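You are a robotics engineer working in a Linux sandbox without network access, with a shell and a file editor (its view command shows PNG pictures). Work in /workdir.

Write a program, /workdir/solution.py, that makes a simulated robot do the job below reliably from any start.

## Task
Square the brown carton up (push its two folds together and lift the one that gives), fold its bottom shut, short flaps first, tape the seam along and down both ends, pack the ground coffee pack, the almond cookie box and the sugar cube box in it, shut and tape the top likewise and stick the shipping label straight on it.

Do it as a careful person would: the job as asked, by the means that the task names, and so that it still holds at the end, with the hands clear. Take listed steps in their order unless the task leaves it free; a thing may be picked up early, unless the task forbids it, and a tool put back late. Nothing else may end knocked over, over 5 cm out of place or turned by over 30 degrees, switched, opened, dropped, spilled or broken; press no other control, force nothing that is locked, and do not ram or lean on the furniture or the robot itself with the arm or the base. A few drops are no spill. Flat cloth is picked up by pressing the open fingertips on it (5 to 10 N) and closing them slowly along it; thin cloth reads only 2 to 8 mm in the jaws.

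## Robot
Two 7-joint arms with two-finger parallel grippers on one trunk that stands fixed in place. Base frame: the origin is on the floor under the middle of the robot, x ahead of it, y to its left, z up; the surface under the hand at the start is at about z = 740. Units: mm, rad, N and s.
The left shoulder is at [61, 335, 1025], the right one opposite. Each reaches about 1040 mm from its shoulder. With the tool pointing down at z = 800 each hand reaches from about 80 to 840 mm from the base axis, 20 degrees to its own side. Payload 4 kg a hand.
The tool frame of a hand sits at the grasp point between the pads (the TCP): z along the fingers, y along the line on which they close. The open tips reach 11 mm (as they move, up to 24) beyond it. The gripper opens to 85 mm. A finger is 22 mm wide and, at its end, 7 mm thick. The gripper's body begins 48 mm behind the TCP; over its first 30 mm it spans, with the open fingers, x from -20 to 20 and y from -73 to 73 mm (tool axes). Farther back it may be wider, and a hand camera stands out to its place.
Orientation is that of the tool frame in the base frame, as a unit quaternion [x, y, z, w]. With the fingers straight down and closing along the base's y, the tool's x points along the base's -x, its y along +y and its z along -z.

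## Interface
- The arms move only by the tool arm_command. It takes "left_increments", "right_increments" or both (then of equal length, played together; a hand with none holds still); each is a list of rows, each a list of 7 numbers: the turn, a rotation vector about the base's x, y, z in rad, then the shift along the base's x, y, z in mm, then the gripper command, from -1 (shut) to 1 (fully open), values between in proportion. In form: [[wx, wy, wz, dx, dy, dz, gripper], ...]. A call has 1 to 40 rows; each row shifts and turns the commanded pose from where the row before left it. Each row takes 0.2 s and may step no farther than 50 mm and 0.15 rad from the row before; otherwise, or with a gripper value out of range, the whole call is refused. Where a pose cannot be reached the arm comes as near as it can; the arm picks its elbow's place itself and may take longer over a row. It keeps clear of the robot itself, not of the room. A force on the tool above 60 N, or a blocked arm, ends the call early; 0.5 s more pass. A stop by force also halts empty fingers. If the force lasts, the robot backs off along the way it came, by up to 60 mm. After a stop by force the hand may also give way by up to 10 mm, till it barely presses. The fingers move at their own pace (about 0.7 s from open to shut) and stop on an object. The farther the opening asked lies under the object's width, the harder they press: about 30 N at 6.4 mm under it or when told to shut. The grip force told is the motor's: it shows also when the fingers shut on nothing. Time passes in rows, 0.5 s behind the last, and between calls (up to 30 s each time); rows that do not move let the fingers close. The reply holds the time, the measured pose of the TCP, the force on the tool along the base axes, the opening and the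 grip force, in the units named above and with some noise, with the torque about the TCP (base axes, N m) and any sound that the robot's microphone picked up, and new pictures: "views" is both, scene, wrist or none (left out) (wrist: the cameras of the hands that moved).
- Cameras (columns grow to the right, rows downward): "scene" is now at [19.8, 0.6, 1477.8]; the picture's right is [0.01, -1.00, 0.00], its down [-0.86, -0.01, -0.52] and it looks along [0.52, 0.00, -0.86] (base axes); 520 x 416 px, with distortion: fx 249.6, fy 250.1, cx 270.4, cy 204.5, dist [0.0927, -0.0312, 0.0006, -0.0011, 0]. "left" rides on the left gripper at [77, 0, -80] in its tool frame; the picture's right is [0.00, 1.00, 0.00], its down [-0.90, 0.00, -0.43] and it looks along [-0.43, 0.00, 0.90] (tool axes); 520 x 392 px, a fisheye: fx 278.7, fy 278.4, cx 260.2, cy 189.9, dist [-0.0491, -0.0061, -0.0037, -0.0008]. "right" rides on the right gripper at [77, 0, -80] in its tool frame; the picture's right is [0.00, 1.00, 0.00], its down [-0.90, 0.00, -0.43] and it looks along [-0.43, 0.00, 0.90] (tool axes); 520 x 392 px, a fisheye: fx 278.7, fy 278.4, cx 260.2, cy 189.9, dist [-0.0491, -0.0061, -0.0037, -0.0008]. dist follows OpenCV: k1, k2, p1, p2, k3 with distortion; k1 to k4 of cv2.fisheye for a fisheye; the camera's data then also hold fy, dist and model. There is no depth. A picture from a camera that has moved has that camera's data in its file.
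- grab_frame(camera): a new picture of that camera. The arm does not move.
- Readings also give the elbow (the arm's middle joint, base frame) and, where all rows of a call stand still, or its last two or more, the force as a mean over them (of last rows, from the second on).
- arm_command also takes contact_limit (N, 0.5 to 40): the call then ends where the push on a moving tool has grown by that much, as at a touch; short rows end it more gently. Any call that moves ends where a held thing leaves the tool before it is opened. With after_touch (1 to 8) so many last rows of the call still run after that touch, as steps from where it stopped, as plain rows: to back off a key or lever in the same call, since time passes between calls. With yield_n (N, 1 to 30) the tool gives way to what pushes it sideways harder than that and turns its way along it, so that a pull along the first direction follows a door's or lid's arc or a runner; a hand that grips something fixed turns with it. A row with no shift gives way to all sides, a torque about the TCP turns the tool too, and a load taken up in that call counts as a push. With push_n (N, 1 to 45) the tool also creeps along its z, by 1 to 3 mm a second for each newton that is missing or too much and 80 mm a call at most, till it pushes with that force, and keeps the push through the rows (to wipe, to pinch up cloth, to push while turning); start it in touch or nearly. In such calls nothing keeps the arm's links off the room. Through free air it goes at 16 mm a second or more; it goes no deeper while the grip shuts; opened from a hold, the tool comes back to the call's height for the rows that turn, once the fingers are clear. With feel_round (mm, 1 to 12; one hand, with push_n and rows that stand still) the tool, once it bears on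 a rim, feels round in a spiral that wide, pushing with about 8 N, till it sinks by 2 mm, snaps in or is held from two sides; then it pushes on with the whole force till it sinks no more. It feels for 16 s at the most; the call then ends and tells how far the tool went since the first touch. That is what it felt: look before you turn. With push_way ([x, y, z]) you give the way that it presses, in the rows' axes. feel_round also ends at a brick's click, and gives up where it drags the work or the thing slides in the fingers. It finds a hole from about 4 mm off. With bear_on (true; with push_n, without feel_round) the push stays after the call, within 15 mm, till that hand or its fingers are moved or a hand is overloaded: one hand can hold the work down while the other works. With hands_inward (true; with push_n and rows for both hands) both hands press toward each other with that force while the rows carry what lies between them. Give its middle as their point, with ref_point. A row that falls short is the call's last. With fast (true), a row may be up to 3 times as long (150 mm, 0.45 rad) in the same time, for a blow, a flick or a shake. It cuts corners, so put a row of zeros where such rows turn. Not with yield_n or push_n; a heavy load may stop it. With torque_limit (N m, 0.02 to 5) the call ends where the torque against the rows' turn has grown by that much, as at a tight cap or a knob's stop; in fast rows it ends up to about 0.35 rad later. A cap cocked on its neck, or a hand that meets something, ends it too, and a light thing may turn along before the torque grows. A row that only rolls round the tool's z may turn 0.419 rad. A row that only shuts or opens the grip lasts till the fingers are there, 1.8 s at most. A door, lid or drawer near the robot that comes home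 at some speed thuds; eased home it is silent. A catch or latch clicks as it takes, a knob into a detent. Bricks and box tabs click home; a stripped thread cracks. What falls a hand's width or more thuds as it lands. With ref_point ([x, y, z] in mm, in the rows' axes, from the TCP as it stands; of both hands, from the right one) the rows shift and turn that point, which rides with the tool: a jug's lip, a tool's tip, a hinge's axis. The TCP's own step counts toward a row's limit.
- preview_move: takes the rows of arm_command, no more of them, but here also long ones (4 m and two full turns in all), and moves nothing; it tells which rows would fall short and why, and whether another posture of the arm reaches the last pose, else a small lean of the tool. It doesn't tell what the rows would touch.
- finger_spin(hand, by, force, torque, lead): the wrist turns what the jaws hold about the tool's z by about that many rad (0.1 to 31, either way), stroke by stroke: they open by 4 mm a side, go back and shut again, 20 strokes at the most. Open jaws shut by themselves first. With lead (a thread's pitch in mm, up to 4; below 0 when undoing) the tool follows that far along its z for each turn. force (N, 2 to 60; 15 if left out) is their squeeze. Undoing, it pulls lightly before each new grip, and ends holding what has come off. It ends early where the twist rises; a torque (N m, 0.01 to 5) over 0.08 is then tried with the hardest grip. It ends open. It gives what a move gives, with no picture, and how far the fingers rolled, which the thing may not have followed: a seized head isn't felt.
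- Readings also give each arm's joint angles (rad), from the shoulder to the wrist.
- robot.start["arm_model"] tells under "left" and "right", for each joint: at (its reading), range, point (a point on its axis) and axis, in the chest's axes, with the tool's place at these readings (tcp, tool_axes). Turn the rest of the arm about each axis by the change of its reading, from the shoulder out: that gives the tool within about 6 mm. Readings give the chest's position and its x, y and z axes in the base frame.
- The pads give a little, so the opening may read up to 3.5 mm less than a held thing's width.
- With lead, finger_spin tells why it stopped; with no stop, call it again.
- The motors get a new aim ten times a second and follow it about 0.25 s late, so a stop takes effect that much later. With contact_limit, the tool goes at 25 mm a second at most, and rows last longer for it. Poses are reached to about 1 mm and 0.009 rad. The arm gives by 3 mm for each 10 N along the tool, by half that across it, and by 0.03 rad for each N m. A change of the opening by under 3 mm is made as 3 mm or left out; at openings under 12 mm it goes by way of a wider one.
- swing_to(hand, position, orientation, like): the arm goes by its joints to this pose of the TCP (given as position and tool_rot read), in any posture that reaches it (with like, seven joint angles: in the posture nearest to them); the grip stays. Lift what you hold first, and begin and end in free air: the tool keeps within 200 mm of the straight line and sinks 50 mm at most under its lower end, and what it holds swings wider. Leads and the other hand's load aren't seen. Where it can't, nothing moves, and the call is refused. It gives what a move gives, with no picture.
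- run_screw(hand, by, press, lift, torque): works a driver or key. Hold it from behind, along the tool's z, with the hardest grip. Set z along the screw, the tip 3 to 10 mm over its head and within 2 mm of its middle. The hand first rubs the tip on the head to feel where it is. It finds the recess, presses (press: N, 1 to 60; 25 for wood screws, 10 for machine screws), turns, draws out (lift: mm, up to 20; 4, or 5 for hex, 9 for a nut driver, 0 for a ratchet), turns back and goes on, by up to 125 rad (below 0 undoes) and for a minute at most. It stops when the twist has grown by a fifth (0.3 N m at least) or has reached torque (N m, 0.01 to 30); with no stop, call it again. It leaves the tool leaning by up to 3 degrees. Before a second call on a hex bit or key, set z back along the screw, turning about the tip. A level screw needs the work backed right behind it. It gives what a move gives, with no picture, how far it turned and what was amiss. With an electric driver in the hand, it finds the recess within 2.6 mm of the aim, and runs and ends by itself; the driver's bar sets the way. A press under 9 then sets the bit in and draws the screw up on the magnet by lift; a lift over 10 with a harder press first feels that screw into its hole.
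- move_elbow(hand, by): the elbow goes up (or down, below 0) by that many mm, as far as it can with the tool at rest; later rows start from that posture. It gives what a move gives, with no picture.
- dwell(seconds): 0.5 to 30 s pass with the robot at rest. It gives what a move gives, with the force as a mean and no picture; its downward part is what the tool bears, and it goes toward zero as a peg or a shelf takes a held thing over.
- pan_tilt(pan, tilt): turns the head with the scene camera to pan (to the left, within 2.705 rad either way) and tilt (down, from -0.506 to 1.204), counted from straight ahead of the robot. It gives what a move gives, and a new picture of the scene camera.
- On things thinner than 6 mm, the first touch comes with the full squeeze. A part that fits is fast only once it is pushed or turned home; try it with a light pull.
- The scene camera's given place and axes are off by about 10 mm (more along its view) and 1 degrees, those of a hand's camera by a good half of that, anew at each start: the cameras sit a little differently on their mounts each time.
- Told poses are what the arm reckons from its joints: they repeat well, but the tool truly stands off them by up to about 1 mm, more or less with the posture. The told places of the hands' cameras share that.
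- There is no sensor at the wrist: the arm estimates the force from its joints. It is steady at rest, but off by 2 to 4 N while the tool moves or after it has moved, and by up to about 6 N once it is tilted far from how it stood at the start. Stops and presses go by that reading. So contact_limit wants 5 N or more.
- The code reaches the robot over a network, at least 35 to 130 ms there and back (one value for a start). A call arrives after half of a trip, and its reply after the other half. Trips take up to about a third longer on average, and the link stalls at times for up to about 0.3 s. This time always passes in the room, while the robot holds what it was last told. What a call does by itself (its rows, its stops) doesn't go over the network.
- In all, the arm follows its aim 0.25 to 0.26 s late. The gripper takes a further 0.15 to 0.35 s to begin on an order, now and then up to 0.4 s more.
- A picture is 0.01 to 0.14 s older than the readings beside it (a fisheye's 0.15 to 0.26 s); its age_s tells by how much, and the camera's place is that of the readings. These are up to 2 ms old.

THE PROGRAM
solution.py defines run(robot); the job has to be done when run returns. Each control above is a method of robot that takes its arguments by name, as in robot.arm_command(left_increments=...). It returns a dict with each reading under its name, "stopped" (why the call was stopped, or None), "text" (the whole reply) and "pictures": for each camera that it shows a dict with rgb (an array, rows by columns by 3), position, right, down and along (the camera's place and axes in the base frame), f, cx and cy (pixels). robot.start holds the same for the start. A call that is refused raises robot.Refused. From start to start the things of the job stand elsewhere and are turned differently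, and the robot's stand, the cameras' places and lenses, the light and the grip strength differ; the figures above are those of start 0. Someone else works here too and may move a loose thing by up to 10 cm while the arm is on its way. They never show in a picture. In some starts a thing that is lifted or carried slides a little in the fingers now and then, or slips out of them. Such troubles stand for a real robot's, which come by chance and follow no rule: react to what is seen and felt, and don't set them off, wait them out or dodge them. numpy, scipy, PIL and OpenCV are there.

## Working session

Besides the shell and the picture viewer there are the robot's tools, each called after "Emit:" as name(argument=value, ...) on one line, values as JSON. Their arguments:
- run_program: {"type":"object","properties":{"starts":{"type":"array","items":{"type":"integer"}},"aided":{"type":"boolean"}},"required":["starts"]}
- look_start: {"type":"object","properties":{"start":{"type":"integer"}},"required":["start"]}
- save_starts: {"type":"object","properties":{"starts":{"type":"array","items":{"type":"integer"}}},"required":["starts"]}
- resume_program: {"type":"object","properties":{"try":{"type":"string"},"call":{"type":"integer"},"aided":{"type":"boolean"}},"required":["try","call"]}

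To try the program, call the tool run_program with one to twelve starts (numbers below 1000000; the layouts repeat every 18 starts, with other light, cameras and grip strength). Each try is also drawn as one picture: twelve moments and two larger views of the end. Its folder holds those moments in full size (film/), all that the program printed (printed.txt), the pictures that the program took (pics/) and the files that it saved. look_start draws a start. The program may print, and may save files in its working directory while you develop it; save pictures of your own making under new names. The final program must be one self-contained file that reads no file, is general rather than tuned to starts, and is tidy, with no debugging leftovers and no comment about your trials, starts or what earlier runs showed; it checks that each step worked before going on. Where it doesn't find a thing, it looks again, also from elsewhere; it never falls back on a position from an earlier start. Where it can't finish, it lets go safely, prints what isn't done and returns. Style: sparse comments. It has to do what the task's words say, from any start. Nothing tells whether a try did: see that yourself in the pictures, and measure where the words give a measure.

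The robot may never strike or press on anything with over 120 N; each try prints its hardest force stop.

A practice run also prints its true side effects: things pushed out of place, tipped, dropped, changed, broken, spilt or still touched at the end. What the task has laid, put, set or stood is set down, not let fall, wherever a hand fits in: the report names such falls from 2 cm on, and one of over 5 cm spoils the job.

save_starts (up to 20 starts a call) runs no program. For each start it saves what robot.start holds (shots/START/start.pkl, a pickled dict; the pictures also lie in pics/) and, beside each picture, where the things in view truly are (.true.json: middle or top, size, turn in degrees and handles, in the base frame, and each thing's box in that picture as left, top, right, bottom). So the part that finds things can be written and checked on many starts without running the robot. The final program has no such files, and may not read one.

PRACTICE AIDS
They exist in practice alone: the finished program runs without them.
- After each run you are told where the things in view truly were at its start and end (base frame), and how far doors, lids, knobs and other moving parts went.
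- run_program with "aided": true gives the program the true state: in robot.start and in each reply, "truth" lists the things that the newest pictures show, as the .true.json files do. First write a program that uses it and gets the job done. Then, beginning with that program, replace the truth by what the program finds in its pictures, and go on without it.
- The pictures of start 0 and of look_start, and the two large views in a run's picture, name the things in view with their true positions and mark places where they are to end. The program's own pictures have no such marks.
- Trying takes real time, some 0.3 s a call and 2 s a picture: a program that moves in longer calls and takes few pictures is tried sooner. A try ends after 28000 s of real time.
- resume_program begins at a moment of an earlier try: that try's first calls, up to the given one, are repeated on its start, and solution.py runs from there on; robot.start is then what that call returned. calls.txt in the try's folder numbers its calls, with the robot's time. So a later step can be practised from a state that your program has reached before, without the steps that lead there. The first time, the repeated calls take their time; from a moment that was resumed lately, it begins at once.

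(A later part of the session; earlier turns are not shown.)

```bash
cd /workdir && cat src/00_base.py src/05_dbg.py src/10_arm.py src/20_bot.py
```

```text
"""Sets up a flat carton, tapes its bottom, packs three goods, tapes its top and labels it. Units: mm, degrees, N."""
import itertools
import math
import re

import cv2
import numpy as np
from scipy.spatial import ConvexHull
from scipy.spatial.transform import Rotation as Rot

X, Y, Z = np.eye(3)
HANDS = ("left", "right")
SIDE = {"left": 1, "right": -1}
TABLE = 740.0
SAFE = 1030.0


class Trouble(Exception):
    """A step didn't work."""


class Slipped(Trouble):
    """The held thing left the hand."""


def vec(*a):
    return np.array(a, float)


def norm(v):
    return float(np.linalg.norm(v))


def unit(v):
    return np.asarray(v, float) / norm(v)


def cosd(a):
    return math.cos(math.radians(a))


def sind(a):
    return math.sin(math.radians(a))


def wrap(a, period=360):
    return (a + period / 2) % period - period / 2


def rot(axis, deg):
    return Rot.from_rotvec(unit(axis) * math.radians(deg)).as_matrix()


def turn_between(a, b):
    return Rot.from_matrix(b @ a.T).as_rotvec()


class Place:
    """A pose on the table."""

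    def __init__(self, x, y, yaw):
        c, s = cosd(yaw), sind(yaw)
        self.yaw, self.c, self.R = yaw, vec(x, y, TABLE), np.array([[c, -s, 0], [s, c, 0], [0, 0, 1]])
        self.e1, self.e2 = self.R[:, 0], self.R[:, 1]

    def at(self, a, b, z=0):
        return self.c + self.R @ (a, b, z)

    def put(self, points):
        return self.c + np.asarray(points, float) @ self.R.T

    def local(self, points):
        return (np.asarray(points, float) - self.c) @ self.R

    def moved(self, a, b, turn=0):
        return Place(*self.at(a, b)[:2], self.yaw + turn)

    def toward(self, other, k):
        return Place(*(self.c + (other.c - self.c) * k)[:2], self.yaw + wrap(other.yaw - self.yaw) * k)


def tool(z, x):
    """Tool axes with the fingers along z and the camera's side towards x."""
    z = unit(z)
    x = unit(np.asarray(x, float) - z * np.dot(x, z))
    return np.column_stack([x, np.cross(z, x), z])


def tip(opening):
    """How far the fingertips reach beyond the TCP."""
    return math.sqrt(57.5**2 - (opening / 2 - 5.5)**2) - 33


def tips_at(R, point, opening, edge=0):
    """The pose (place, axes, opening) that has the fingertips' middle, or their edge along the tool's x, at point."""
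    return np.asarray(point, float) - R @ (edge, 0, tip(opening)), R, opening


def touching(R, point, n, opening):
    """The pose in which the fingertips, pushing along n, just touch the plane through point."""
    return tips_at(R, point - n * (11 * abs(R[:, 0] @ n) + (opening / 2 + 7) * abs(R[:, 1] @ n)), opening)


def within_reach(h, point, R):
    """The axes R of a hand that points down, leaned towards its shoulder as far as it must to reach point."""
    way = (point - vec(61, 335 * SIDE[h], 0)) * (1, 1, 0)
    most = math.sqrt(680**2 - (point[2] - 755)**2)
    return rot(np.cross(way, Z), np.clip((norm(way) - most) / 4.5, 0, 40)) @ R


def shifted(pose, d):
    return (pose[0] + d, *pose[1:])


def raised(pose, z=SAFE):
    return shifted(pose, Z * max(0, z - pose[0][2]))


FORWARD = tool(-Z, X)

import json, pickle, base64, sys, os, time, traceback
LOG, SEEN = open("log.txt", "w"), open("seen.jsonl", "w")
MOCK = [float(os.environ["MOCK_DROOP"])] if "MOCK_DROOP" in os.environ else None
RESUME, UNTIL, PEEK = None, 99, True
np.set_printoptions(precision=2, suppress=True)


def dbg(*a):
    print(*a, file=LOG, flush=True)


class Counter:
    def __init__(self, robot):
        self.robot, self.start, self.Refused, self.calls = robot, robot.start, robot.Refused, 0

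    def __getattr__(self, name):
        def call(**k):
            self.calls += 1
            COUNT[0] = self.calls
            return getattr(self.robot, name)(**k)
        return call


COUNT, JOB = [0], [None]


def dbg_robot(robot):
    return Counter(robot)


def dbg_where():
    f = sys._getframe()
    while f and not (isinstance(f.f_locals.get("self"), Job) and f.f_code.co_name not in ("<lambda>", "park", "look_over", "roll")):
        f = f.f_back
    return "%s:%d" % (f.f_code.co_name, f.f_lineno) if f else ""


def dbg_call(b):
    r = b.last
    s = "#%d %s t=%.0f" % (COUNT[0], dbg_where(), r["t"])
    for h in HANDS:
        s += " |%s %s F%s w%.0f" % (h[0], ",".join("%.0f" % x for x in b.p[h]), ",".join("%.0f" % x for x in b.force[h]), b.width[h])
    if r.get("heard"):
        s += " heard=%s" % r["heard"]
    if r.get("stopped"):
        s += " STOP " + r["stopped"][11:90].replace("the force on the tool changed by as much", "touch")[:70]
    dbg(s)
    dbg("        q", " | ".join(",".join("%.2f" % x for x in b.q[h]) + " e" + ",".join("%.0f" % x for x in r[h + "_elbow"]) + " g%.0f" % r[h + "_grip_force"] for h in HANDS))
    for line in r["text"].split("\n"):
        if "out of reach" in line:
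            dbg("   SHORT", line.replace("out of reach, approached as far as the arm can", "")[:200])


def dbg_truth(r, tag, cam):
    T = {t["name"].replace("brown carton ", ""): t for t in r.get("truth", [])}
    if not MOCK:
        print(json.dumps({"call": COUNT[0], "tag": tag, "cam": cam, "truth": T, "hands": {k: v for k, v in r.items() if k.endswith(("position", "tool_rot", "grip_width"))}}), file=SEEN, flush=True)
    return T


def dbg_line(T, tag):
    c = T.get("brown carton")
    s = "   T %s " % tag + ("c=%s yaw=%s tilt=%s " % (",".join("%.0f" % x for x in c["centre"]), c["yaw"], c["tilt"]) if c else "")
    s += " ".join("%s=%.0f" % ("".join(w[0] for w in n.split()[:2]), t["now"]) for n, t in sorted(T.items()) if "now" in t)
    if c and tag.startswith(("stow", "open", "label", "shut")):
        box = true_box(T)
        for n, t in T.items():
            if (n in GOODS or n == "shipping label") and norm(box.local(t["centre"])[:2]) < 130:
                s += " %s@%s,%d,%d" % (n.split()[1], ",".join("%.0f" % x for x in box.local(t["centre"])), wrap(t["yaw"] - box.yaw - 90, 180), t["tilt"])
    dbg(s)


def dbg_peek(b, tag, cam="scene"):
    if PEEK and not MOCK:
        T = dbg_truth(b.robot.grab_frame(camera=cam), "peek " + tag, cam)
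        if T:
            dbg_line(T, tag)


def dbg_roller(b, gun, box, mark):
    A = b.R["right"] @ gun.R.T
    p = box.local(b.p["right"] + A @ (ROLLER - gun.p))
    dbg("   roller %.1f %.1f %.1f lean %.1f  aim %.1f %.1f  F %s" % (*p, math.degrees(math.atan2(-A[:, 0] @ box.e1, -A[2, 0])), mark[0], mark[1], np.round(b.force["right"] @ box.R, 1)))


def dbg_route(b, routes, paths):
    pass


def dbg_stage(job, k, name):
    JOB[0] = job
    if RESUME:
        state = pickle.loads(base64.b64decode(RESUME))
        if k < state["k"]:
            return True
        if k == state["k"]:
            job.bot.robot.calls = COUNT[0] = state["calls"]
            job.places = {n: Place(*v) for n, v in state["places"].items()}
            job.box, job.droops = state["box"] and Place(*state["box"]), state["droops"]
            job.depth = ground({n: Place(*v) for n, v in state["first"].items()})
            job.first = state["first"]
            job.bot.aim, job.bot.grip = state["aim"], state["grip"]
            job.eyes.__dict__.update(state["eyes"])
    flat = {n: (*p.c[:2], p.yaw) for n, p in job.places.items()}
    if k == 1:
        job.first = flat
    state = dict(k=k, calls=COUNT[0], places=flat, box=job.box and (*job.box.c[:2], job.box.yaw), droops=job.droops, first=getattr(job, "first", None),
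                 aim=job.bot.aim, grip=job.bot.grip, eyes={a: v for a, v in job.eyes.__dict__.items() if a != "bot"})
    with open("stage%d.txt" % k, "w") as f:
        f.write(base64.b64encode(pickle.dumps(state)).decode())
    dbg("== %d %s  call %d t=%.0f" % (k, name, COUNT[0], job.bot.last["t"]), job.box and "box %.0f %.0f %.1f" % (*job.box.c[:2], job.box.yaw) or "")
    return k >= UNTIL


def dbg_fail(job, trouble):
    dbg("FAILED", trouble, "|", " ".join("%s:%d" % (f.name, f.lineno) for f in traceback.extract_tb(trouble.__traceback__)))
    dbg_peek(job.bot, "failed")
    for h in HANDS:
        dbg_peek(job.bot, "failed", h)


class Arm:
    """Kinematics of one arm, in the base frame."""

    def __init__(self, start, hand):
        m = start["arm_model"][hand]
        axes, chest = np.array(start["chest axes"], float).T, vec(*start["chest position"])
        self.side = SIDE[hand]
        self.at, self.range = vec(*m["at"]), np.array(m["range"])
        self.point = np.array(m["point"]) @ axes.T + chest
        self.axis = np.array([unit(axes @ a) for a in m["axis"]])
        self.tcp = axes @ m["tcp"] + chest
        self.R = Rot.from_matrix(axes @ np.array(m["tool_axes"]).T).as_matrix()
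        self.K = np.array([np.cross(np.eye(3), a) for a in self.axis])
        self.KK = self.K @ self.K

    def forward(self, q):
        d = (q - self.at)[:, None, None]
        turns = np.eye(3) + np.sin(d) * self.K + (1 - np.cos(d)) * self.KK
        R, t, points, axes = np.eye(3), np.zeros(3), np.zeros((7, 3)), np.zeros((7, 3))
        for i in range(7):
            points[i], axes[i] = R @ self.point[i] + t, R @ self.axis[i]
            R = R @ turns[i]
            t = points[i] - R @ self.point[i]
        return R @ self.tcp + t, R @ self.R, points, axes

    def inverse(self, p, R, q, rounds=40, fixed=None):
        q = np.array(q, float)
        for _ in range(rounds):
            tcp, Rq, points, axes = self.forward(q)
            e = np.concatenate([(p - tcp) / 300, cv2.Rodrigues(R @ Rq.T)[0][:, 0]])
            if e @ e < 2e-5:
                return q, True
            arm = (tcp - points) / 300
            J = np.hstack([axes[:, [1, 2, 0]] * arm[:, [2, 0, 1]] - axes[:, [2, 0, 1]] * arm[:, [1, 2, 0]], axes]).T
            if fixed is not None:
                J[:, fixed] = 0
            dq = J.T @ np.linalg.solve(J @ J.T + 1e-3 * np.eye(6), e)
            q = np.clip(q + dq * min(1, 0.4 / max(np.abs(dq).max(), 1e-9)), self.range[:, 0], self.range[:, 1])
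        return q, False

    def ease(self, q):
        """How far a posture is from the joints' ends, a straight wrist, the table and the other arm."""
        tcp, _, (*_, elbow, _, _, _), _ = self.forward(q)
        room = np.minimum(q - self.range[:, 0], self.range[:, 1] - q) * [1, 1, 1, 3, 1, 2, 1]
        return min(room.min(), 0.25 + 0.6 * abs(q[5]), (self.side * elbow[1] - min(110, self.side * tcp[1] + 140)) / 200, (elbow[2] - 900) / 250)

    def follow(self, q, poses, floor=-1.0):
        """The least ease along a path that starts in posture q."""
        p, R = self.forward(q)[:2]
        worst = 9.0
        for p1, R1, *_ in poses:
            a = turn_between(R, R1)
            n = int(max(norm(p1 - p) / 90, norm(a) / 0.3)) + 1
            for k in range(1, n + 1):
                q, ok = self.inverse(p + (p1 - p) * k / n, cv2.Rodrigues(a * k / n)[0] @ R, q, 8)
                worst = min(worst, self.ease(q)) if ok else -1.0
                if worst <= floor:
                    return worst
            p, R = p1, R1
        return worst

    def postures(self, p, R):
        """Postures that reach a pose, for several places of the elbow and both ways of the wrist."""
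        for q3 in (-0.6, -0.3, -0.9, 0.0, -1.2, 0.3, -1.5):
            for q5, q7 in ((0, 0), (0, 2), (0, -2), (-1.8, 0), (1.8, 0), (-1.8, 2), (-1.8, -2)):
                q, ok = self.inverse(p, R, [-0.1, 0.7, q3, 1.7, q5, 1.1, q7], 25, fixed=2)
                if ok:
                    other = q * [1, 1, 1, 1, 1, -1, 1]
                    other[[4, 6]] -= math.pi * np.sign(q[[4, 6]])
                    yield from (q, other)
                    break

    def best(self, poses, near=None):
        """The ease and the first posture of the easiest way along a path, with a usual wrist and a posture like near preferred."""
        top, choice = -1.0, None
        for q in self.postures(*poses[0][:2]):
            share = (0.3 if q[5] < 0 else 1) * (1 if near is None else 1 - 0.06 * np.abs(q - near).max())
            ease = min(self.follow(q, poses, top / share if top > 0 else top), 0.5)
            score = ease * share if ease > 0 else ease
            if score > top:
                top, choice = score, q
        return top, choice


def roll_of(h, R):
    """How a hand is rolled: 0 with its camera ahead, 90 with it outward, -180 with it towards the robot."""
    axis = np.cross(R[:, 2], -Z)
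    x = R[:, 0] if norm(axis) < 1e-6 else rot(axis, math.degrees(math.atan2(norm(axis), -R[2, 2]))) @ R[:, 0]
    return wrap(SIDE[h] * math.degrees(math.atan2(x[1], x[0])) + 40) - 40


def rolled(h, roll):
    return rot(Z, SIDE[h] * roll) @ FORWARD


class Bot:
    """Moves the hands along paths of poses (place, axes, opening) and keeps the last readings."""

    def __init__(self, robot):
        self.robot = robot
        self.arm = {h: Arm(robot.start, h) for h in HANDS}
        self.p, self.R, self.q, self.force, self.width, self.aim = {}, {}, {}, {}, {}, {}
        self.heard = ""
        self.read(robot.start)
        self.grip = dict(self.width)

    def read(self, reply, loaded=()):
        """The hands in loaded keep their commanded pose, which a load may bend them away from."""
        self.last = reply
        self.heard += str(reply.get("heard", ""))
        for h in HANDS:
            self.p[h], self.R[h] = vec(*reply[h + "_position"]), Rot.from_quat(reply[h + "_tool_rot"]).as_matrix()
            self.q[h], self.width[h] = vec(*reply[h + "_joint angles"]), reply[h + "_grip_width"]
            self.force[h] = vec(*reply.get(h + "_mean force", reply[h + "_wrist_force"]))
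            if h not in loaded or norm(self.aim[h][0] - self.p[h]) < 1.5:
                self.aim[h] = (self.p[h], self.R[h])

    def pose(self, h):
        return (*self.aim[h], self.grip[h])

    def rows(self, paths, step, turn):
        """The pose of each row, the hands passing their paths' poses at the same time."""
        out = {h: [self.pose(h)] for h in paths}
        for k in range(max(map(len, paths.values()))):
            legs = {}
            for h, path in paths.items():
                (p, R, _), (p1, R1, opening) = out[h][-1], path[min(k, len(path) - 1)]
                legs[h] = (p, R, p1 - p, turn_between(R, R1), opening)
            n = math.ceil(max(max(norm(d) / step, norm(a) / turn, 0.5) for _, _, d, a, _ in legs.values()))
            for h, (p, R, d, a, opening) in legs.items():
                out[h] += [(p + d * i / n, cv2.Rodrigues(a * i / n)[0] @ R, opening) for i in range(1, n + 1)]
        return {h: v[1:] for h, v in out.items()}

    def play(self, paths, step=49.0, turn=0.149, settle=0, touch=None, carrying=False):
        """Plays the paths together. With touch (N), tells whether they ended early on a touch."""
        todo = {h: v + v[-1:] * settle for h, v in self.rows(paths, step, turn).items()}
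        while any(todo.values()):
            args = {"contact_limit": touch} if touch else {}
            for h, v in todo.items():
                args[h + "_increments"] = [[*map(float, turn_between(a[1], b[1])), *map(float, b[0] - a[0]), float(np.clip(b[2] / 42.5 - 1, -1, 1))]
                                           for a, b in zip([self.aim[h]] + v, v[:40])]
            reply = self.robot.arm_command(**args)
            stop, short = reply["stopped"] or "", "out of reach" in reply["text"]
            row = re.search(r"row (\d+)", stop)
            n = min(int(row[1]) if row else 40, len(v))
            for h, v in todo.items():
                self.aim[h], self.grip[h] = v[n - 1][:2], v[n - 1][2]
            self.read(reply, [h for h in HANDS if not ((stop or short) and h in todo)])
            dbg_call(self)
            if "left the tool" in stop:
                if carrying:
                    raise Slipped("the held thing slipped out")
            elif "changed by" in stop:
                return True
            elif stop:
                raise Trouble("a hand ran into something")
            elif short and any(norm(self.p[h] - v[n - 1][0]) > 12 or norm(turn_between(self.R[h], v[n - 1][1])) > 0.12 for h, v in todo.items()):
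                raise Trouble("a pose is out of reach")
            todo = self.rows({h: v[n - 1:] for h, v in todo.items()}, 49.9, 0.1499) if stop or short and n < len(v) else {h: v[n:] for h, v in todo.items()}
        return False

    def go(self, h, *poses, **how):
        return self.play({h: poses}, **how)

    def both(self, path, **how):
        return self.play({h: path(h) for h in HANDS}, **how)

    def shift(self, h, d, **how):
        return self.go(h, shifted(self.pose(h), d), **how)

    def jaws(self, h, opening, settle=4):
        self.go(h, (*self.aim[h], opening), settle=settle)
        return self.width[h]

    def travel(self, paths, height=SAFE, **how):
        """Brings each hand through the free air to the first pose of its path, in a posture that suits the whole path."""
        routes, swings = {}, {}
        for h, path in paths.items():
            up, over = raised(self.pose(h), height), raised(path[0], height)
            a, b = roll_of(h, up[1]), roll_of(h, over[1])
            half = cv2.Rodrigues(turn_between(up[1], over[1]) / 2)[0] @ up[1]
            wide = Y * SIDE[h] * 60 * (abs(a - b) > 60 and len(paths) > 1)
            routes[h] = [up, ((up[0] + over[0]) / 2 + wide, half if abs(a - b) < 100 else rolled(h, (a + b) / 2), over[2]), over]
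            now = self.arm[h].follow(self.q[h], routes[h] + list(path))
            if now < 0.15:
                ease, q = self.arm[h].best([over, *path], self.q[h])
                dbg("   posture", h, "%.2f -> %.2f" % (now, ease), q)
                if ease > now + 0.03:
                    if self.arm[h].follow(self.q[h], routes[h]) < 0.03 or q[5] * self.q[h][5] < 0:
                        routes[h], over = [raised(up, SAFE + 60)], raised(over, SAFE + 60)
                    swings[h] = (*over[:2], self.arm[h].inverse(*over[:2], q)[0])
        if not swings:
            self.play({h: routes[h] + [paths[h][0]] for h in paths}, **how)
            return
        self.play(routes, **how)
        for h, (p, R, q) in swings.items():
            self.read(self.robot.swing_to(hand=h, position=p.tolist(), orientation=Rot.from_matrix(R).as_quat().tolist(), like=q.tolist()), set(HANDS) - {h})
            dbg_call(self)
        self.play({h: paths[h][:1] for h in paths}, **how)

    def wait(self, seconds):
        self.read(self.robot.dwell(seconds=seconds), HANDS)
```

```bash
cd /workdir && cat src/30_shapes.py src/45_truth.py src/50_paths.py src/60_plan.py
```

```text
def block(a0, a1, b0, b1, z0, z1):
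    return vec(*itertools.product((a0, a1), (b0, b1), (z0, z1)))


def drum(a, b, r, z0, z1, n=16):
    return vec(*[(a + r * cosd(t), b + r * sind(t), z) for t in np.arange(n) * 360 / n for z in (z0, z1)])


GOODS = {"ground coffee pack": (115, 58, 40), "almond cookie box": (110, 52, 38), "sugar cube box": (85, 55, 30)}
BULK = {
    "flat carton": [block(-100, 241, -121, 121, 0, 13)],
    "tape gun": [drum(33, 10, 56, 0, 58, 8), block(60, 154, -63, -15, 0, 58), block(-153, -20, -29, -5, 0, 50)],
    "label": [block(-52, 90, -60, 60, 0, 77)],
    "leaflet": [np.vstack([block(0, 193, -210, 210, 0, 25), block(180, 193, -210, 210, 0, 265)])],
    **{name: [block(-a / 2, a / 2, -b / 2, b / 2, 0, c)] for name, (a, b, c) in GOODS.items()},
}


def outline(a0, a1, b0, b1, z, spacing=25):
    a, b = (np.linspace(lo, hi, int((hi - lo) / spacing) + 2) for lo, hi in ((a0, a1), (b0, b1)))
    return vec(*[(i, j, z) for i in a for j in (b0, b1)], *[(i, j, z) for j in b[1:-1] for i in (a0, a1)])


def hand_points(pose):
    """Points on the hand's hull: fingers, knuckles, camera and wrist."""
    p, R, opening = pose
    w = opening / 2
    cuts = ((0, -11, 11, w + 7), (30, -11, 11, w + 12), (35, -20, 20, w + 17), (60, -20, 20, min(73, w + 40)), (95, -20, 20, min(73, w + 61)),
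            (105, -58, 97, 22), (145, -58, 97, 22), (145, -45, 45, 45), (215, -45, 45, 45), (285, -45, 45, 45))
    points = np.vstack([outline(x0, x1, -y, y, tip(opening) - back, 45) for back, x0, x1, y in cuts])
    return p + points @ R.T


class Room:
    """The things on the table, as obstacles."""

    def __init__(self, places):
        self.planes = [ConvexHull(place.put(part)).equations for name, place in places.items() for part in BULK[name]]

    def gap(self, points):
        """The least distance of each set of points (the last but one axis) from the things."""
        return np.min([(points @ e[:, :3].T + e[:, 3]).max(-1).min(-1) for e in self.planes], 0)


def ground(places):
    """A function for how deep points lie within the part of the table that the things show to be there."""
    feet = [place.put(block(-60, 200, -50, 50, 0, 0) if name == "flat carton" else np.vstack(BULK[name])) for name, place in places.items()]
    e = ConvexHull(np.vstack(feet)[:, :2]).equations
    return lambda points: -(points[..., :2] @ e[:, :2].T + e[:, 2]).max(-1)


def true_place(name, T):
    if name == "flat carton":
        t = T.get("brown carton")
        return t and Place(*t["centre"][:2], t["yaw"])
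    t = T.get({"tape gun": "red tape gun", "label": "shipping label", "leaflet": "carton leaflet"}.get(name, name))
    if not t:
        return None
    if name == "leaflet":
        return Place(*t["centre"][:2], t["yaw"] + 90).moved(-96, 0)
    return Place(*t["centre"][:2], t["yaw"] + 90 * (name == "label"))


def true_box(T, lying=False):
    f = T.get("brown carton")
    if not f:
        return None
    yaw = wrap(f["yaw"] + 90 * lying, 180)
    walls = [t for n, t in T.items() if n.endswith("wall")]
    if lying and walls:
        yaw = wrap(math.degrees(math.atan2(*walls[0]["axis"][1::-1])), 180)
    return Place(*f["centre"][:2], yaw).moved(0, -72)


class Eyes:
    """Stand-in that takes the pictures but reads the truth."""

    def __init__(self, bot):
        self.bot = bot

    def truth(self, cams, tag):
        T = {}
        for cam in cams:
            T.update(dbg_truth(self.bot.robot.grab_frame(camera=cam), tag, cam))
        return T

    def calibrate(self):
        self.truth(HANDS, "calibrate")

    def survey(self):
        T = self.truth(["scene"], "survey")
        T = {**{t["name"]: t for t in self.bot.robot.start["truth"]}, **T}
        places = {n: true_place(n, T) for n in BULK}
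        dbg("   missing", [n for n, p in places.items() if p is None])
        return {n: p for n, p in places.items() if p}

    def closer(self, h, places):
        T = self.truth([h], "closer")
        eye = self.bot.p[h] + X * 77
        return {n: true_place(n, T) or p for n, p in places.items() if -330 < (middle(n, p) - eye)[0] < 40 and abs((middle(n, p) - eye)[1]) < 230}

    def find(self, name, guess, cams):
        if MOCK:
            return guess
        return true_place(name, self.truth(cams, "find " + name)) or true_place(name, self.truth(["scene"], "find " + name)) or guess

    def search(self, name):
        return true_place(name, self.truth(["scene"], "search " + name))

    def carton(self, state, guess, cam):
        if MOCK:
            return guess
        T = self.truth([cam, "scene"], "carton " + state)
        dbg_line(T, state)
        box = true_box(T, state == "lying")
        if box:
            dbg("   box off by", np.round(guess.local(box.c)[:2], 1), "%.1f" % (box.yaw - guess.yaw))
        return box or guess

    def held(self, name):
        self.truth(["left"], "held " + name)

    def gun(self, guess):
        if MOCK:
            return Gun(GUN_GRIP - X * 0.4 * MOCK[0], MOCK[0])
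        t = self.truth(["right"], "gun").get("red tape gun") or self.truth(["scene"], "gun").get("red tape gun")
        if not t:
            return guess
        R, p = self.bot.R["right"], self.bot.p["right"]
        c, h = R.T @ (vec(*t["centre"]) - p), R.T @ (vec(*t["handles"][0]) - p)
        droop = math.degrees(math.atan2((c - h)[2], (c - h)[0]))
        g = -Gun(droop=droop).R @ c
        dbg("   gun droop %.1f grip" % droop, np.round(g, 1))
        return Gun(vec(g[0], -17, g[2]), droop)


STAND_HOLD, FLIP_HOLD = ((52, 0), 35), ((0, 18), 45)
RIM_UP, RIM_DOWN, FLOOR, SHOVE = 106, 172, 8, 165


def press_pose(h, flat, turn, z):
    """Shut fingertips over the flat carton, the two hands side by side on a line turned against its length."""
    line = flat.moved(70, 0, turn)
    point = line.at(-90 * SIDE[h], 0, z)
    return touching(within_reach(h, point * (1, 1, 0) + Z * 860, tool(-Z, line.e2)), point, -Z, 0)


def lifter_axes(flat, angle):
    return rot(flat.e2, -np.interp(angle, (40, 85, 132), (0, 18, 26))) @ tool(-Z, flat.e1)


def lifter_pose(flat, angle, reach=193, back=0):
    """The left fingertips at the rim of the front wall, which stands at that angle on its hinge."""
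    return tips_at(lifter_axes(flat, angle), flat.at(100 - back - reach * cosd(angle), 0, 3 + reach * sind(angle)), 50, 11)


def blocker_pose(flat, lean, gap, back=0):
    """The right fingertips behind the right fold."""
    R = tool(-Z * cosd(lean) - flat.e1 * sind(lean), -flat.e1)
    return tips_at(R, flat.at(240 - back + gap, 0, 2 + 22 * sind(lean)), 50, 11)


def opening_paths(flat):
    """Both hands from the folds to where the front wall stands upright; the carton slides to the left meanwhile."""
    left, right = [], []
    for a in (0, 3, 6, 10, *range(15, 90, 5), 89):
        k = np.clip((a - 25) / 55, 0, 1)
        left.append(lifter_pose(flat, a, 193, SHOVE * k))
        right.append(blocker_pose(flat, 46 * k, -5 + 7 * k, SHOVE * k))
    for a, gap in ((94, 6), (99, 14), (103, 26), (105, 45)):
        left.append(lifter_pose(flat, a, 193 + (a - 89) * 0.3, SHOVE))
        right.append(blocker_pose(flat, 46, gap, SHOVE))
    right += [shifted(right[-1], flat.e1 * a + Z * z) for a, z in ((40, 30), (120, 130), (170, 190))]
    return {"left": left + left[-1:] * 3, "right": right}


def overbend_pose(flat, angle):
    reach = np.interp(angle, (90, 105, 130), (201, 200, 203))
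    return tips_at(lifter_axes(flat, angle), flat.at(104 - SHOVE - 200 * cosd(angle), 0, 6.5 + reach * sind(angle)), 50, 11)


def clamp_pose(h, box, z, roll, gap, hold, most):
    """A hand flat on a long wall. The carton's middle is z over the table; roll is 0 upright, 90 lying, 180 bottom up.
    hold is the hands' place across the carton and towards its top, most how steeply they come down on it when it stands."""
    inward, up, slope = -SIDE[h] * box.e2, Z * cosd(roll) + box.e1 * sind(roll), most * cosd(roll)
    grip = box.at(0, 0, z) + np.cross(up, box.e2) * hold[0] + up * hold[1]
    edge = math.copysign(11, slope)
    return tips_at(tool(inward * cosd(slope) - up * sind(slope), up), grip + up * edge - inward * (74 + gap), 60, edge)


def standing_path(h, tube, spot, gap):
    path = [clamp_pose(h, tube, z, 90, gap, *STAND_HOLD) for z in (104, 210)]
    return path + [clamp_pose(h, tube.toward(spot, k * k), 210, 90 + 90 * k, gap, *STAND_HOLD) for k in np.linspace(0, 1, 13)[1:]]


def flipping_path(h, box, spot, gap):
    """The carton is turned over in the air before the robot, where both wrists have room."""
    air = Place(450, -130, 3)
    path = [clamp_pose(h, box, z, 180, gap, *FLIP_HOLD) for z in (121, 215)]
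    for k in np.linspace(0, 1, 25)[1:]:
        there = min(1, 3.5 * k, 3.5 * (1 - k))
        path.append(clamp_pose(h, (box if k < 0.5 else spot).toward(air, there), 215 + 30 * there, 180 - 180 * k, gap, *FLIP_HOLD))
    return path


class Flap:
    """A hand's poses on a flap that it folds inward from upright by some angle."""

    def __init__(self, R, hinge, out, opening, reach):
        self.R, self.hinge, self.out, self.opening, self.reach = R, hinge, out, opening, reach

    def pose(self, angle, lift=0):
        n, along = -Z * sind(angle) - self.out * cosd(angle), Z * cosd(angle) - self.out * sind(angle)
        return touching(self.R, self.hinge + along * self.reach - n * (4 + lift), n, self.opening)


def short_flaps(box, rim):
    return {h: Flap(tool(-Z - box.e2 * s * 0.38, box.e2 * s), box.at(-100 * s, -8 * s, rim - 4), -box.e1 * s, 0, 46) for h, s in SIDE.items()}


def long_flaps(box, rim):
    return {h: Flap(tool(-Z - box.e2 * s * 1.2, box.e2 * s), box.at(0, 70 * s, rim), box.e2 * s, 60, 50) for h, s in SIDE.items()}


def spread_flaps(box, rim):
    return {h: Flap(tool(-Z - box.e2 * s * 0.4, box.e2 * s), box.at(0, 74 * s, rim), -box.e2 * s, 30, 48) for h, s in SIDE.items()}


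def span_pose(box, rim):
    """The open left hand across the seam, one finger on each long flap."""
    return tips_at(tool(-Z + box.e1 * 0.35, box.e1), box.at(-65, 0, rim + 4), 85, -11)


def side_pose(box, rim):
    """The left hand on the left rim of the shut carton, clear of the seam."""
    return tips_at(tool(-Z - box.e2 * 0.9, box.e2), box.at(0, 60, rim + 11), 85)


ROLLER, ROLLER_R = vec(141, -50, 0), 12.5
GUN_GRIP, FAR_LEAN, NEAR_LEAN = vec(-43, -17, 1), -22, -51


class Gun:
    """The tape gun as the right hand holds it: the TCP's place and axes in the gun's frame."""

    def __init__(self, p=GUN_GRIP, droop=0):
        self.p, self.droop, self.R = p, droop, rot(Y, -droop) @ FORWARD

    def pose(self, box, a, z, lean, b=0):
        """The hand's pose with the roller at that place of the carton; lean 0 is nose down, below 0 nose ahead."""
        nose, back = -Z * cosd(lean) - box.e1 * sind(lean), box.e1 * cosd(lean) - Z * sind(lean)
        A = np.column_stack([nose, back, np.cross(nose, back)])
        return box.at(a, b, z) + A @ (self.p - ROLLER), A @ self.R, 0

    def course(self, box, top, lean):
        """The outline of the whole run, from beside the far wall to the cut."""
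        marks = ((135, top + 70, -25, -100), (140, top + 20, -25), (140, top - 50, lean), (112, top - 50, lean), (112, top + 8, lean),
                 (0, top + 8, -25), (-110, top + 8, -51), (-110, top - 64, -51), (-110, top - 64, -40), (-135, top - 64, -36), (-135, top - 30, -30, -120))
        return [self.pose(box, *m) for m in marks]


def label_poses(label, goal, top):
    """The left hand level beside the label's free end, on it, and holding it just over the goal."""
    d = rot(Z, -72) @ X
    R, corner = tool(d, np.cross(Z, d)), -39 * X - 12 * d
    take = [(label.put(corner + Z * 75 - d * back), label.R @ R, 30) for back in (68, 24)]
    return *take, tips_at(goal.R @ R @ rot(X, 15), goal.put(corner + Z * (top + 10)), 0)


def overlook_pose(box, top):
    """The right hand with its camera straight over the carton."""
    R = tool(-Z + box.e1 * 0.2, box.e1)
    return box.at(25, 0, top + 235) - R @ (77, 0, -80), R, 85


def grasp_pose(place, size):
    """The left hand on one of the goods, leaning so that its camera and its back stand out equally far."""
    R = tool(-Z + place.e1 * 0.17, place.e1)
    return (*tips_at(R, place.at(3, 0, size[2] - 22), size[1])[:2], size[1] + 18)


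def stow_pose(box, size, along, level):
    """The left hand with one of the goods in the carton, leaning away from the nearer end."""
    place = box.moved(along, 0, -90)
    p, R, opening = grasp_pose(place, size)
    lean, middle = rot(box.e2, -along / 3), place.at(0, 0, size[2] / 2)
    return middle + lean @ (p - middle) + Z * (level + size[1] / 2 * sind(abs(along) / 3)), lean @ R, opening


def first_easy(arms, ranked, paths, enough=0.2, tries=14):
    """The first of the ranked (cost, place) whose paths the arms manage well, else the best of them."""
    top, choice = -9.0, None
    for cost, place in ranked[:tries]:
        ease = 9.0
        for h, path in paths(place):
            ease = min(ease, arms[h].best(path)[0])
            if ease <= top:
                break
        dbg("   try %.0f %.0f %.0f cost %.0f ease %.2f" % (*place.c[:2], place.yaw, cost, ease))
        if ease > top:
            top, choice = ease, place
        if ease > enough:
            break
    if choice is None:
        raise Trouble("there is no room to work in")
    return choice


def spaced(ranked):
    """The ranked places without those that lie close to a better one."""
    out = []
    for cost, place in sorted(ranked, key=lambda r: r[0]):
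        if all(norm(place.c - p.c) + 4 * abs(place.yaw - p.yaw) > 28 for _, p in out):
            out.append((cost, place))
        if len(out) == 60:
            break
    return out


def squaring_place(arms, places):
    """Where the flat carton has to lie so that both hands fit at its folds."""
    flat = places["flat carton"]
    room, depth = Room({k: v for k, v in places.items() if k != "flat carton"}), ground(places)
    zero = Place(0, 0, 0)
    poses = [lifter_pose(zero, 0, 207), blocker_pose(zero, 0, 7), *opening_paths(zero)["right"][6:20:3]]
    hands = zero.local(np.vstack([hand_points(p) for p in poses]))
    hands = hands[hands[:, 2] < 90]
    rim, walls = outline(-100, 241, -121, 121, 5), block(-60, 200, -45, 45, 0, 0)
    centre = flat.at(70, 0)
    options = [flat] + [Place(centre[0] + dx, centre[1] + dy, yaw).moved(-70, 0)
                        for dx in range(-240, 181, 20) for dy in range(-90, 91, 10) for yaw in range(-120, -59, 6)]
    ranked = []
    for group in (options[i:i + 200] for i in range(0, len(options), 200)):
        fingers, edges = (room.gap(np.array([o.put(points) for o in group])) for points in (hands, rim))
        inside = depth(np.array([o.put(walls) for o in group])).min(-1)
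        for o, f, e, d in zip(group, fingers, edges, inside):
            x, y, _ = o.at(70, 0)
            cost = 4 * max(0, 14 - f) + 20 * max(0, 4 - f) + 3 * max(0, -d) + 0.05 * abs(o.yaw + 88)**1.7 + 0.3 * max(0, 380 - x)
            cost += 0.8 * max(0, norm((o.at(140 - SHOVE, 0) - (61, 335, TABLE))) - 700)
            if o is not flat:
                cost += 15 + 5 * max(0, 10 - e) + 0.08 * norm(o.at(70, 0) - centre) + 0.1 * abs(o.yaw - flat.yaw)
            ranked.append((cost, o))
    least = min(4, room.gap(flat.put(rim))) - 6
    ranked = spaced((cost + 6 * max(0, least - room.gap(np.vstack([slide_place(flat, o, k).put(rim) for k in np.linspace(0, 1, 9)]))), o)
                    for cost, o in sorted(ranked, key=lambda r: r[0])[:250])

    def paths(o):
        tube = o.moved(170 - SHOVE, 0, 90)
        yield "left", [lifter_pose(o, 0), overbend_pose(o, 100), overbend_pose(o, 132)]
        yield "right", opening_paths(o)["right"][::8]
        for h in HANDS:
            yield h, [clamp_pose(h, tube, z, 90, gap, *STAND_HOLD) for z, gap in ((200, 45), (104, 45), (104, -6), (210, -6))]
    return first_easy(arms, ranked, paths)


def slide_place(flat, goal, k):
    return flat.moved(70, 0).toward(goal.moved(70, 0), k).moved(-70, 0)


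def working_place(arms, places, depth, rim, droops):
    """Where the carton has to stand: clear of the things, its seam in the direction that suits the arm with the gun."""
    room, zero = Room(places), Place(0, 0, 0)
    poses = [clamp_pose(h, zero, z, roll, gap, *hold) for h in HANDS for gap in (0, 30)
             for z, roll, hold in ((121, 180, STAND_HOLD), (121, 180, FLIP_HOLD), (55, 0, FLIP_HOLD))]
    hands = zero.local(np.vstack([hand_points(p) for p in poses]))
    hands = hands[hands[:, 2] < 110]
    gun = np.vstack([drum(112, 0, 32, rim - 60, rim - 30, 8), drum(150, 0, 32, rim - 60, rim - 30, 8), drum(200, 0, 30, rim + 20, rim + 90, 8)])
    body = outline(-104, 104, -74, 74, 5)
    ranked = []
    for x, y in itertools.product(range(400, 611, 10), range(-330, -89, 10)):
        yaw = math.degrees(math.atan2(y + 345, x - 60)) - (x - 480) * 0.065 + np.interp(np.mean(droops), (0, 17, 35), (-5, 0, 4))
        o = Place(x, y, yaw)
        near = min(room.gap(o.put(hands)), room.gap(o.put(gun)))
        cost = 2 * max(0, 45 - room.gap(o.put(body))) + 3 * max(0, 15 - near) + 20 * max(0, 3 - min(near, room.gap(o.put(body)) - 8))
        cost += 4 * max(0, 85 - depth(o.c)) + 0.15 * math.hypot(x - 470, y + 210) + 0.5 * max(0, math.hypot(x - 61, y - 335) - 715)
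        ranked.append((cost, o))

    def paths(o):
        for droop in droops:
            yield "right", Gun(GUN_GRIP - X * droop * 0.4, droop).course(o, rim + 4, FAR_LEAN)
        yield "left", [span_pose(o, rim), stow_pose(o, (115, 58, 40), 36, FLOOR), stow_pose(o, (115, 58, 40), -36, FLOOR)]
    return first_easy(arms, spaced(ranked), paths, 0.15)
```

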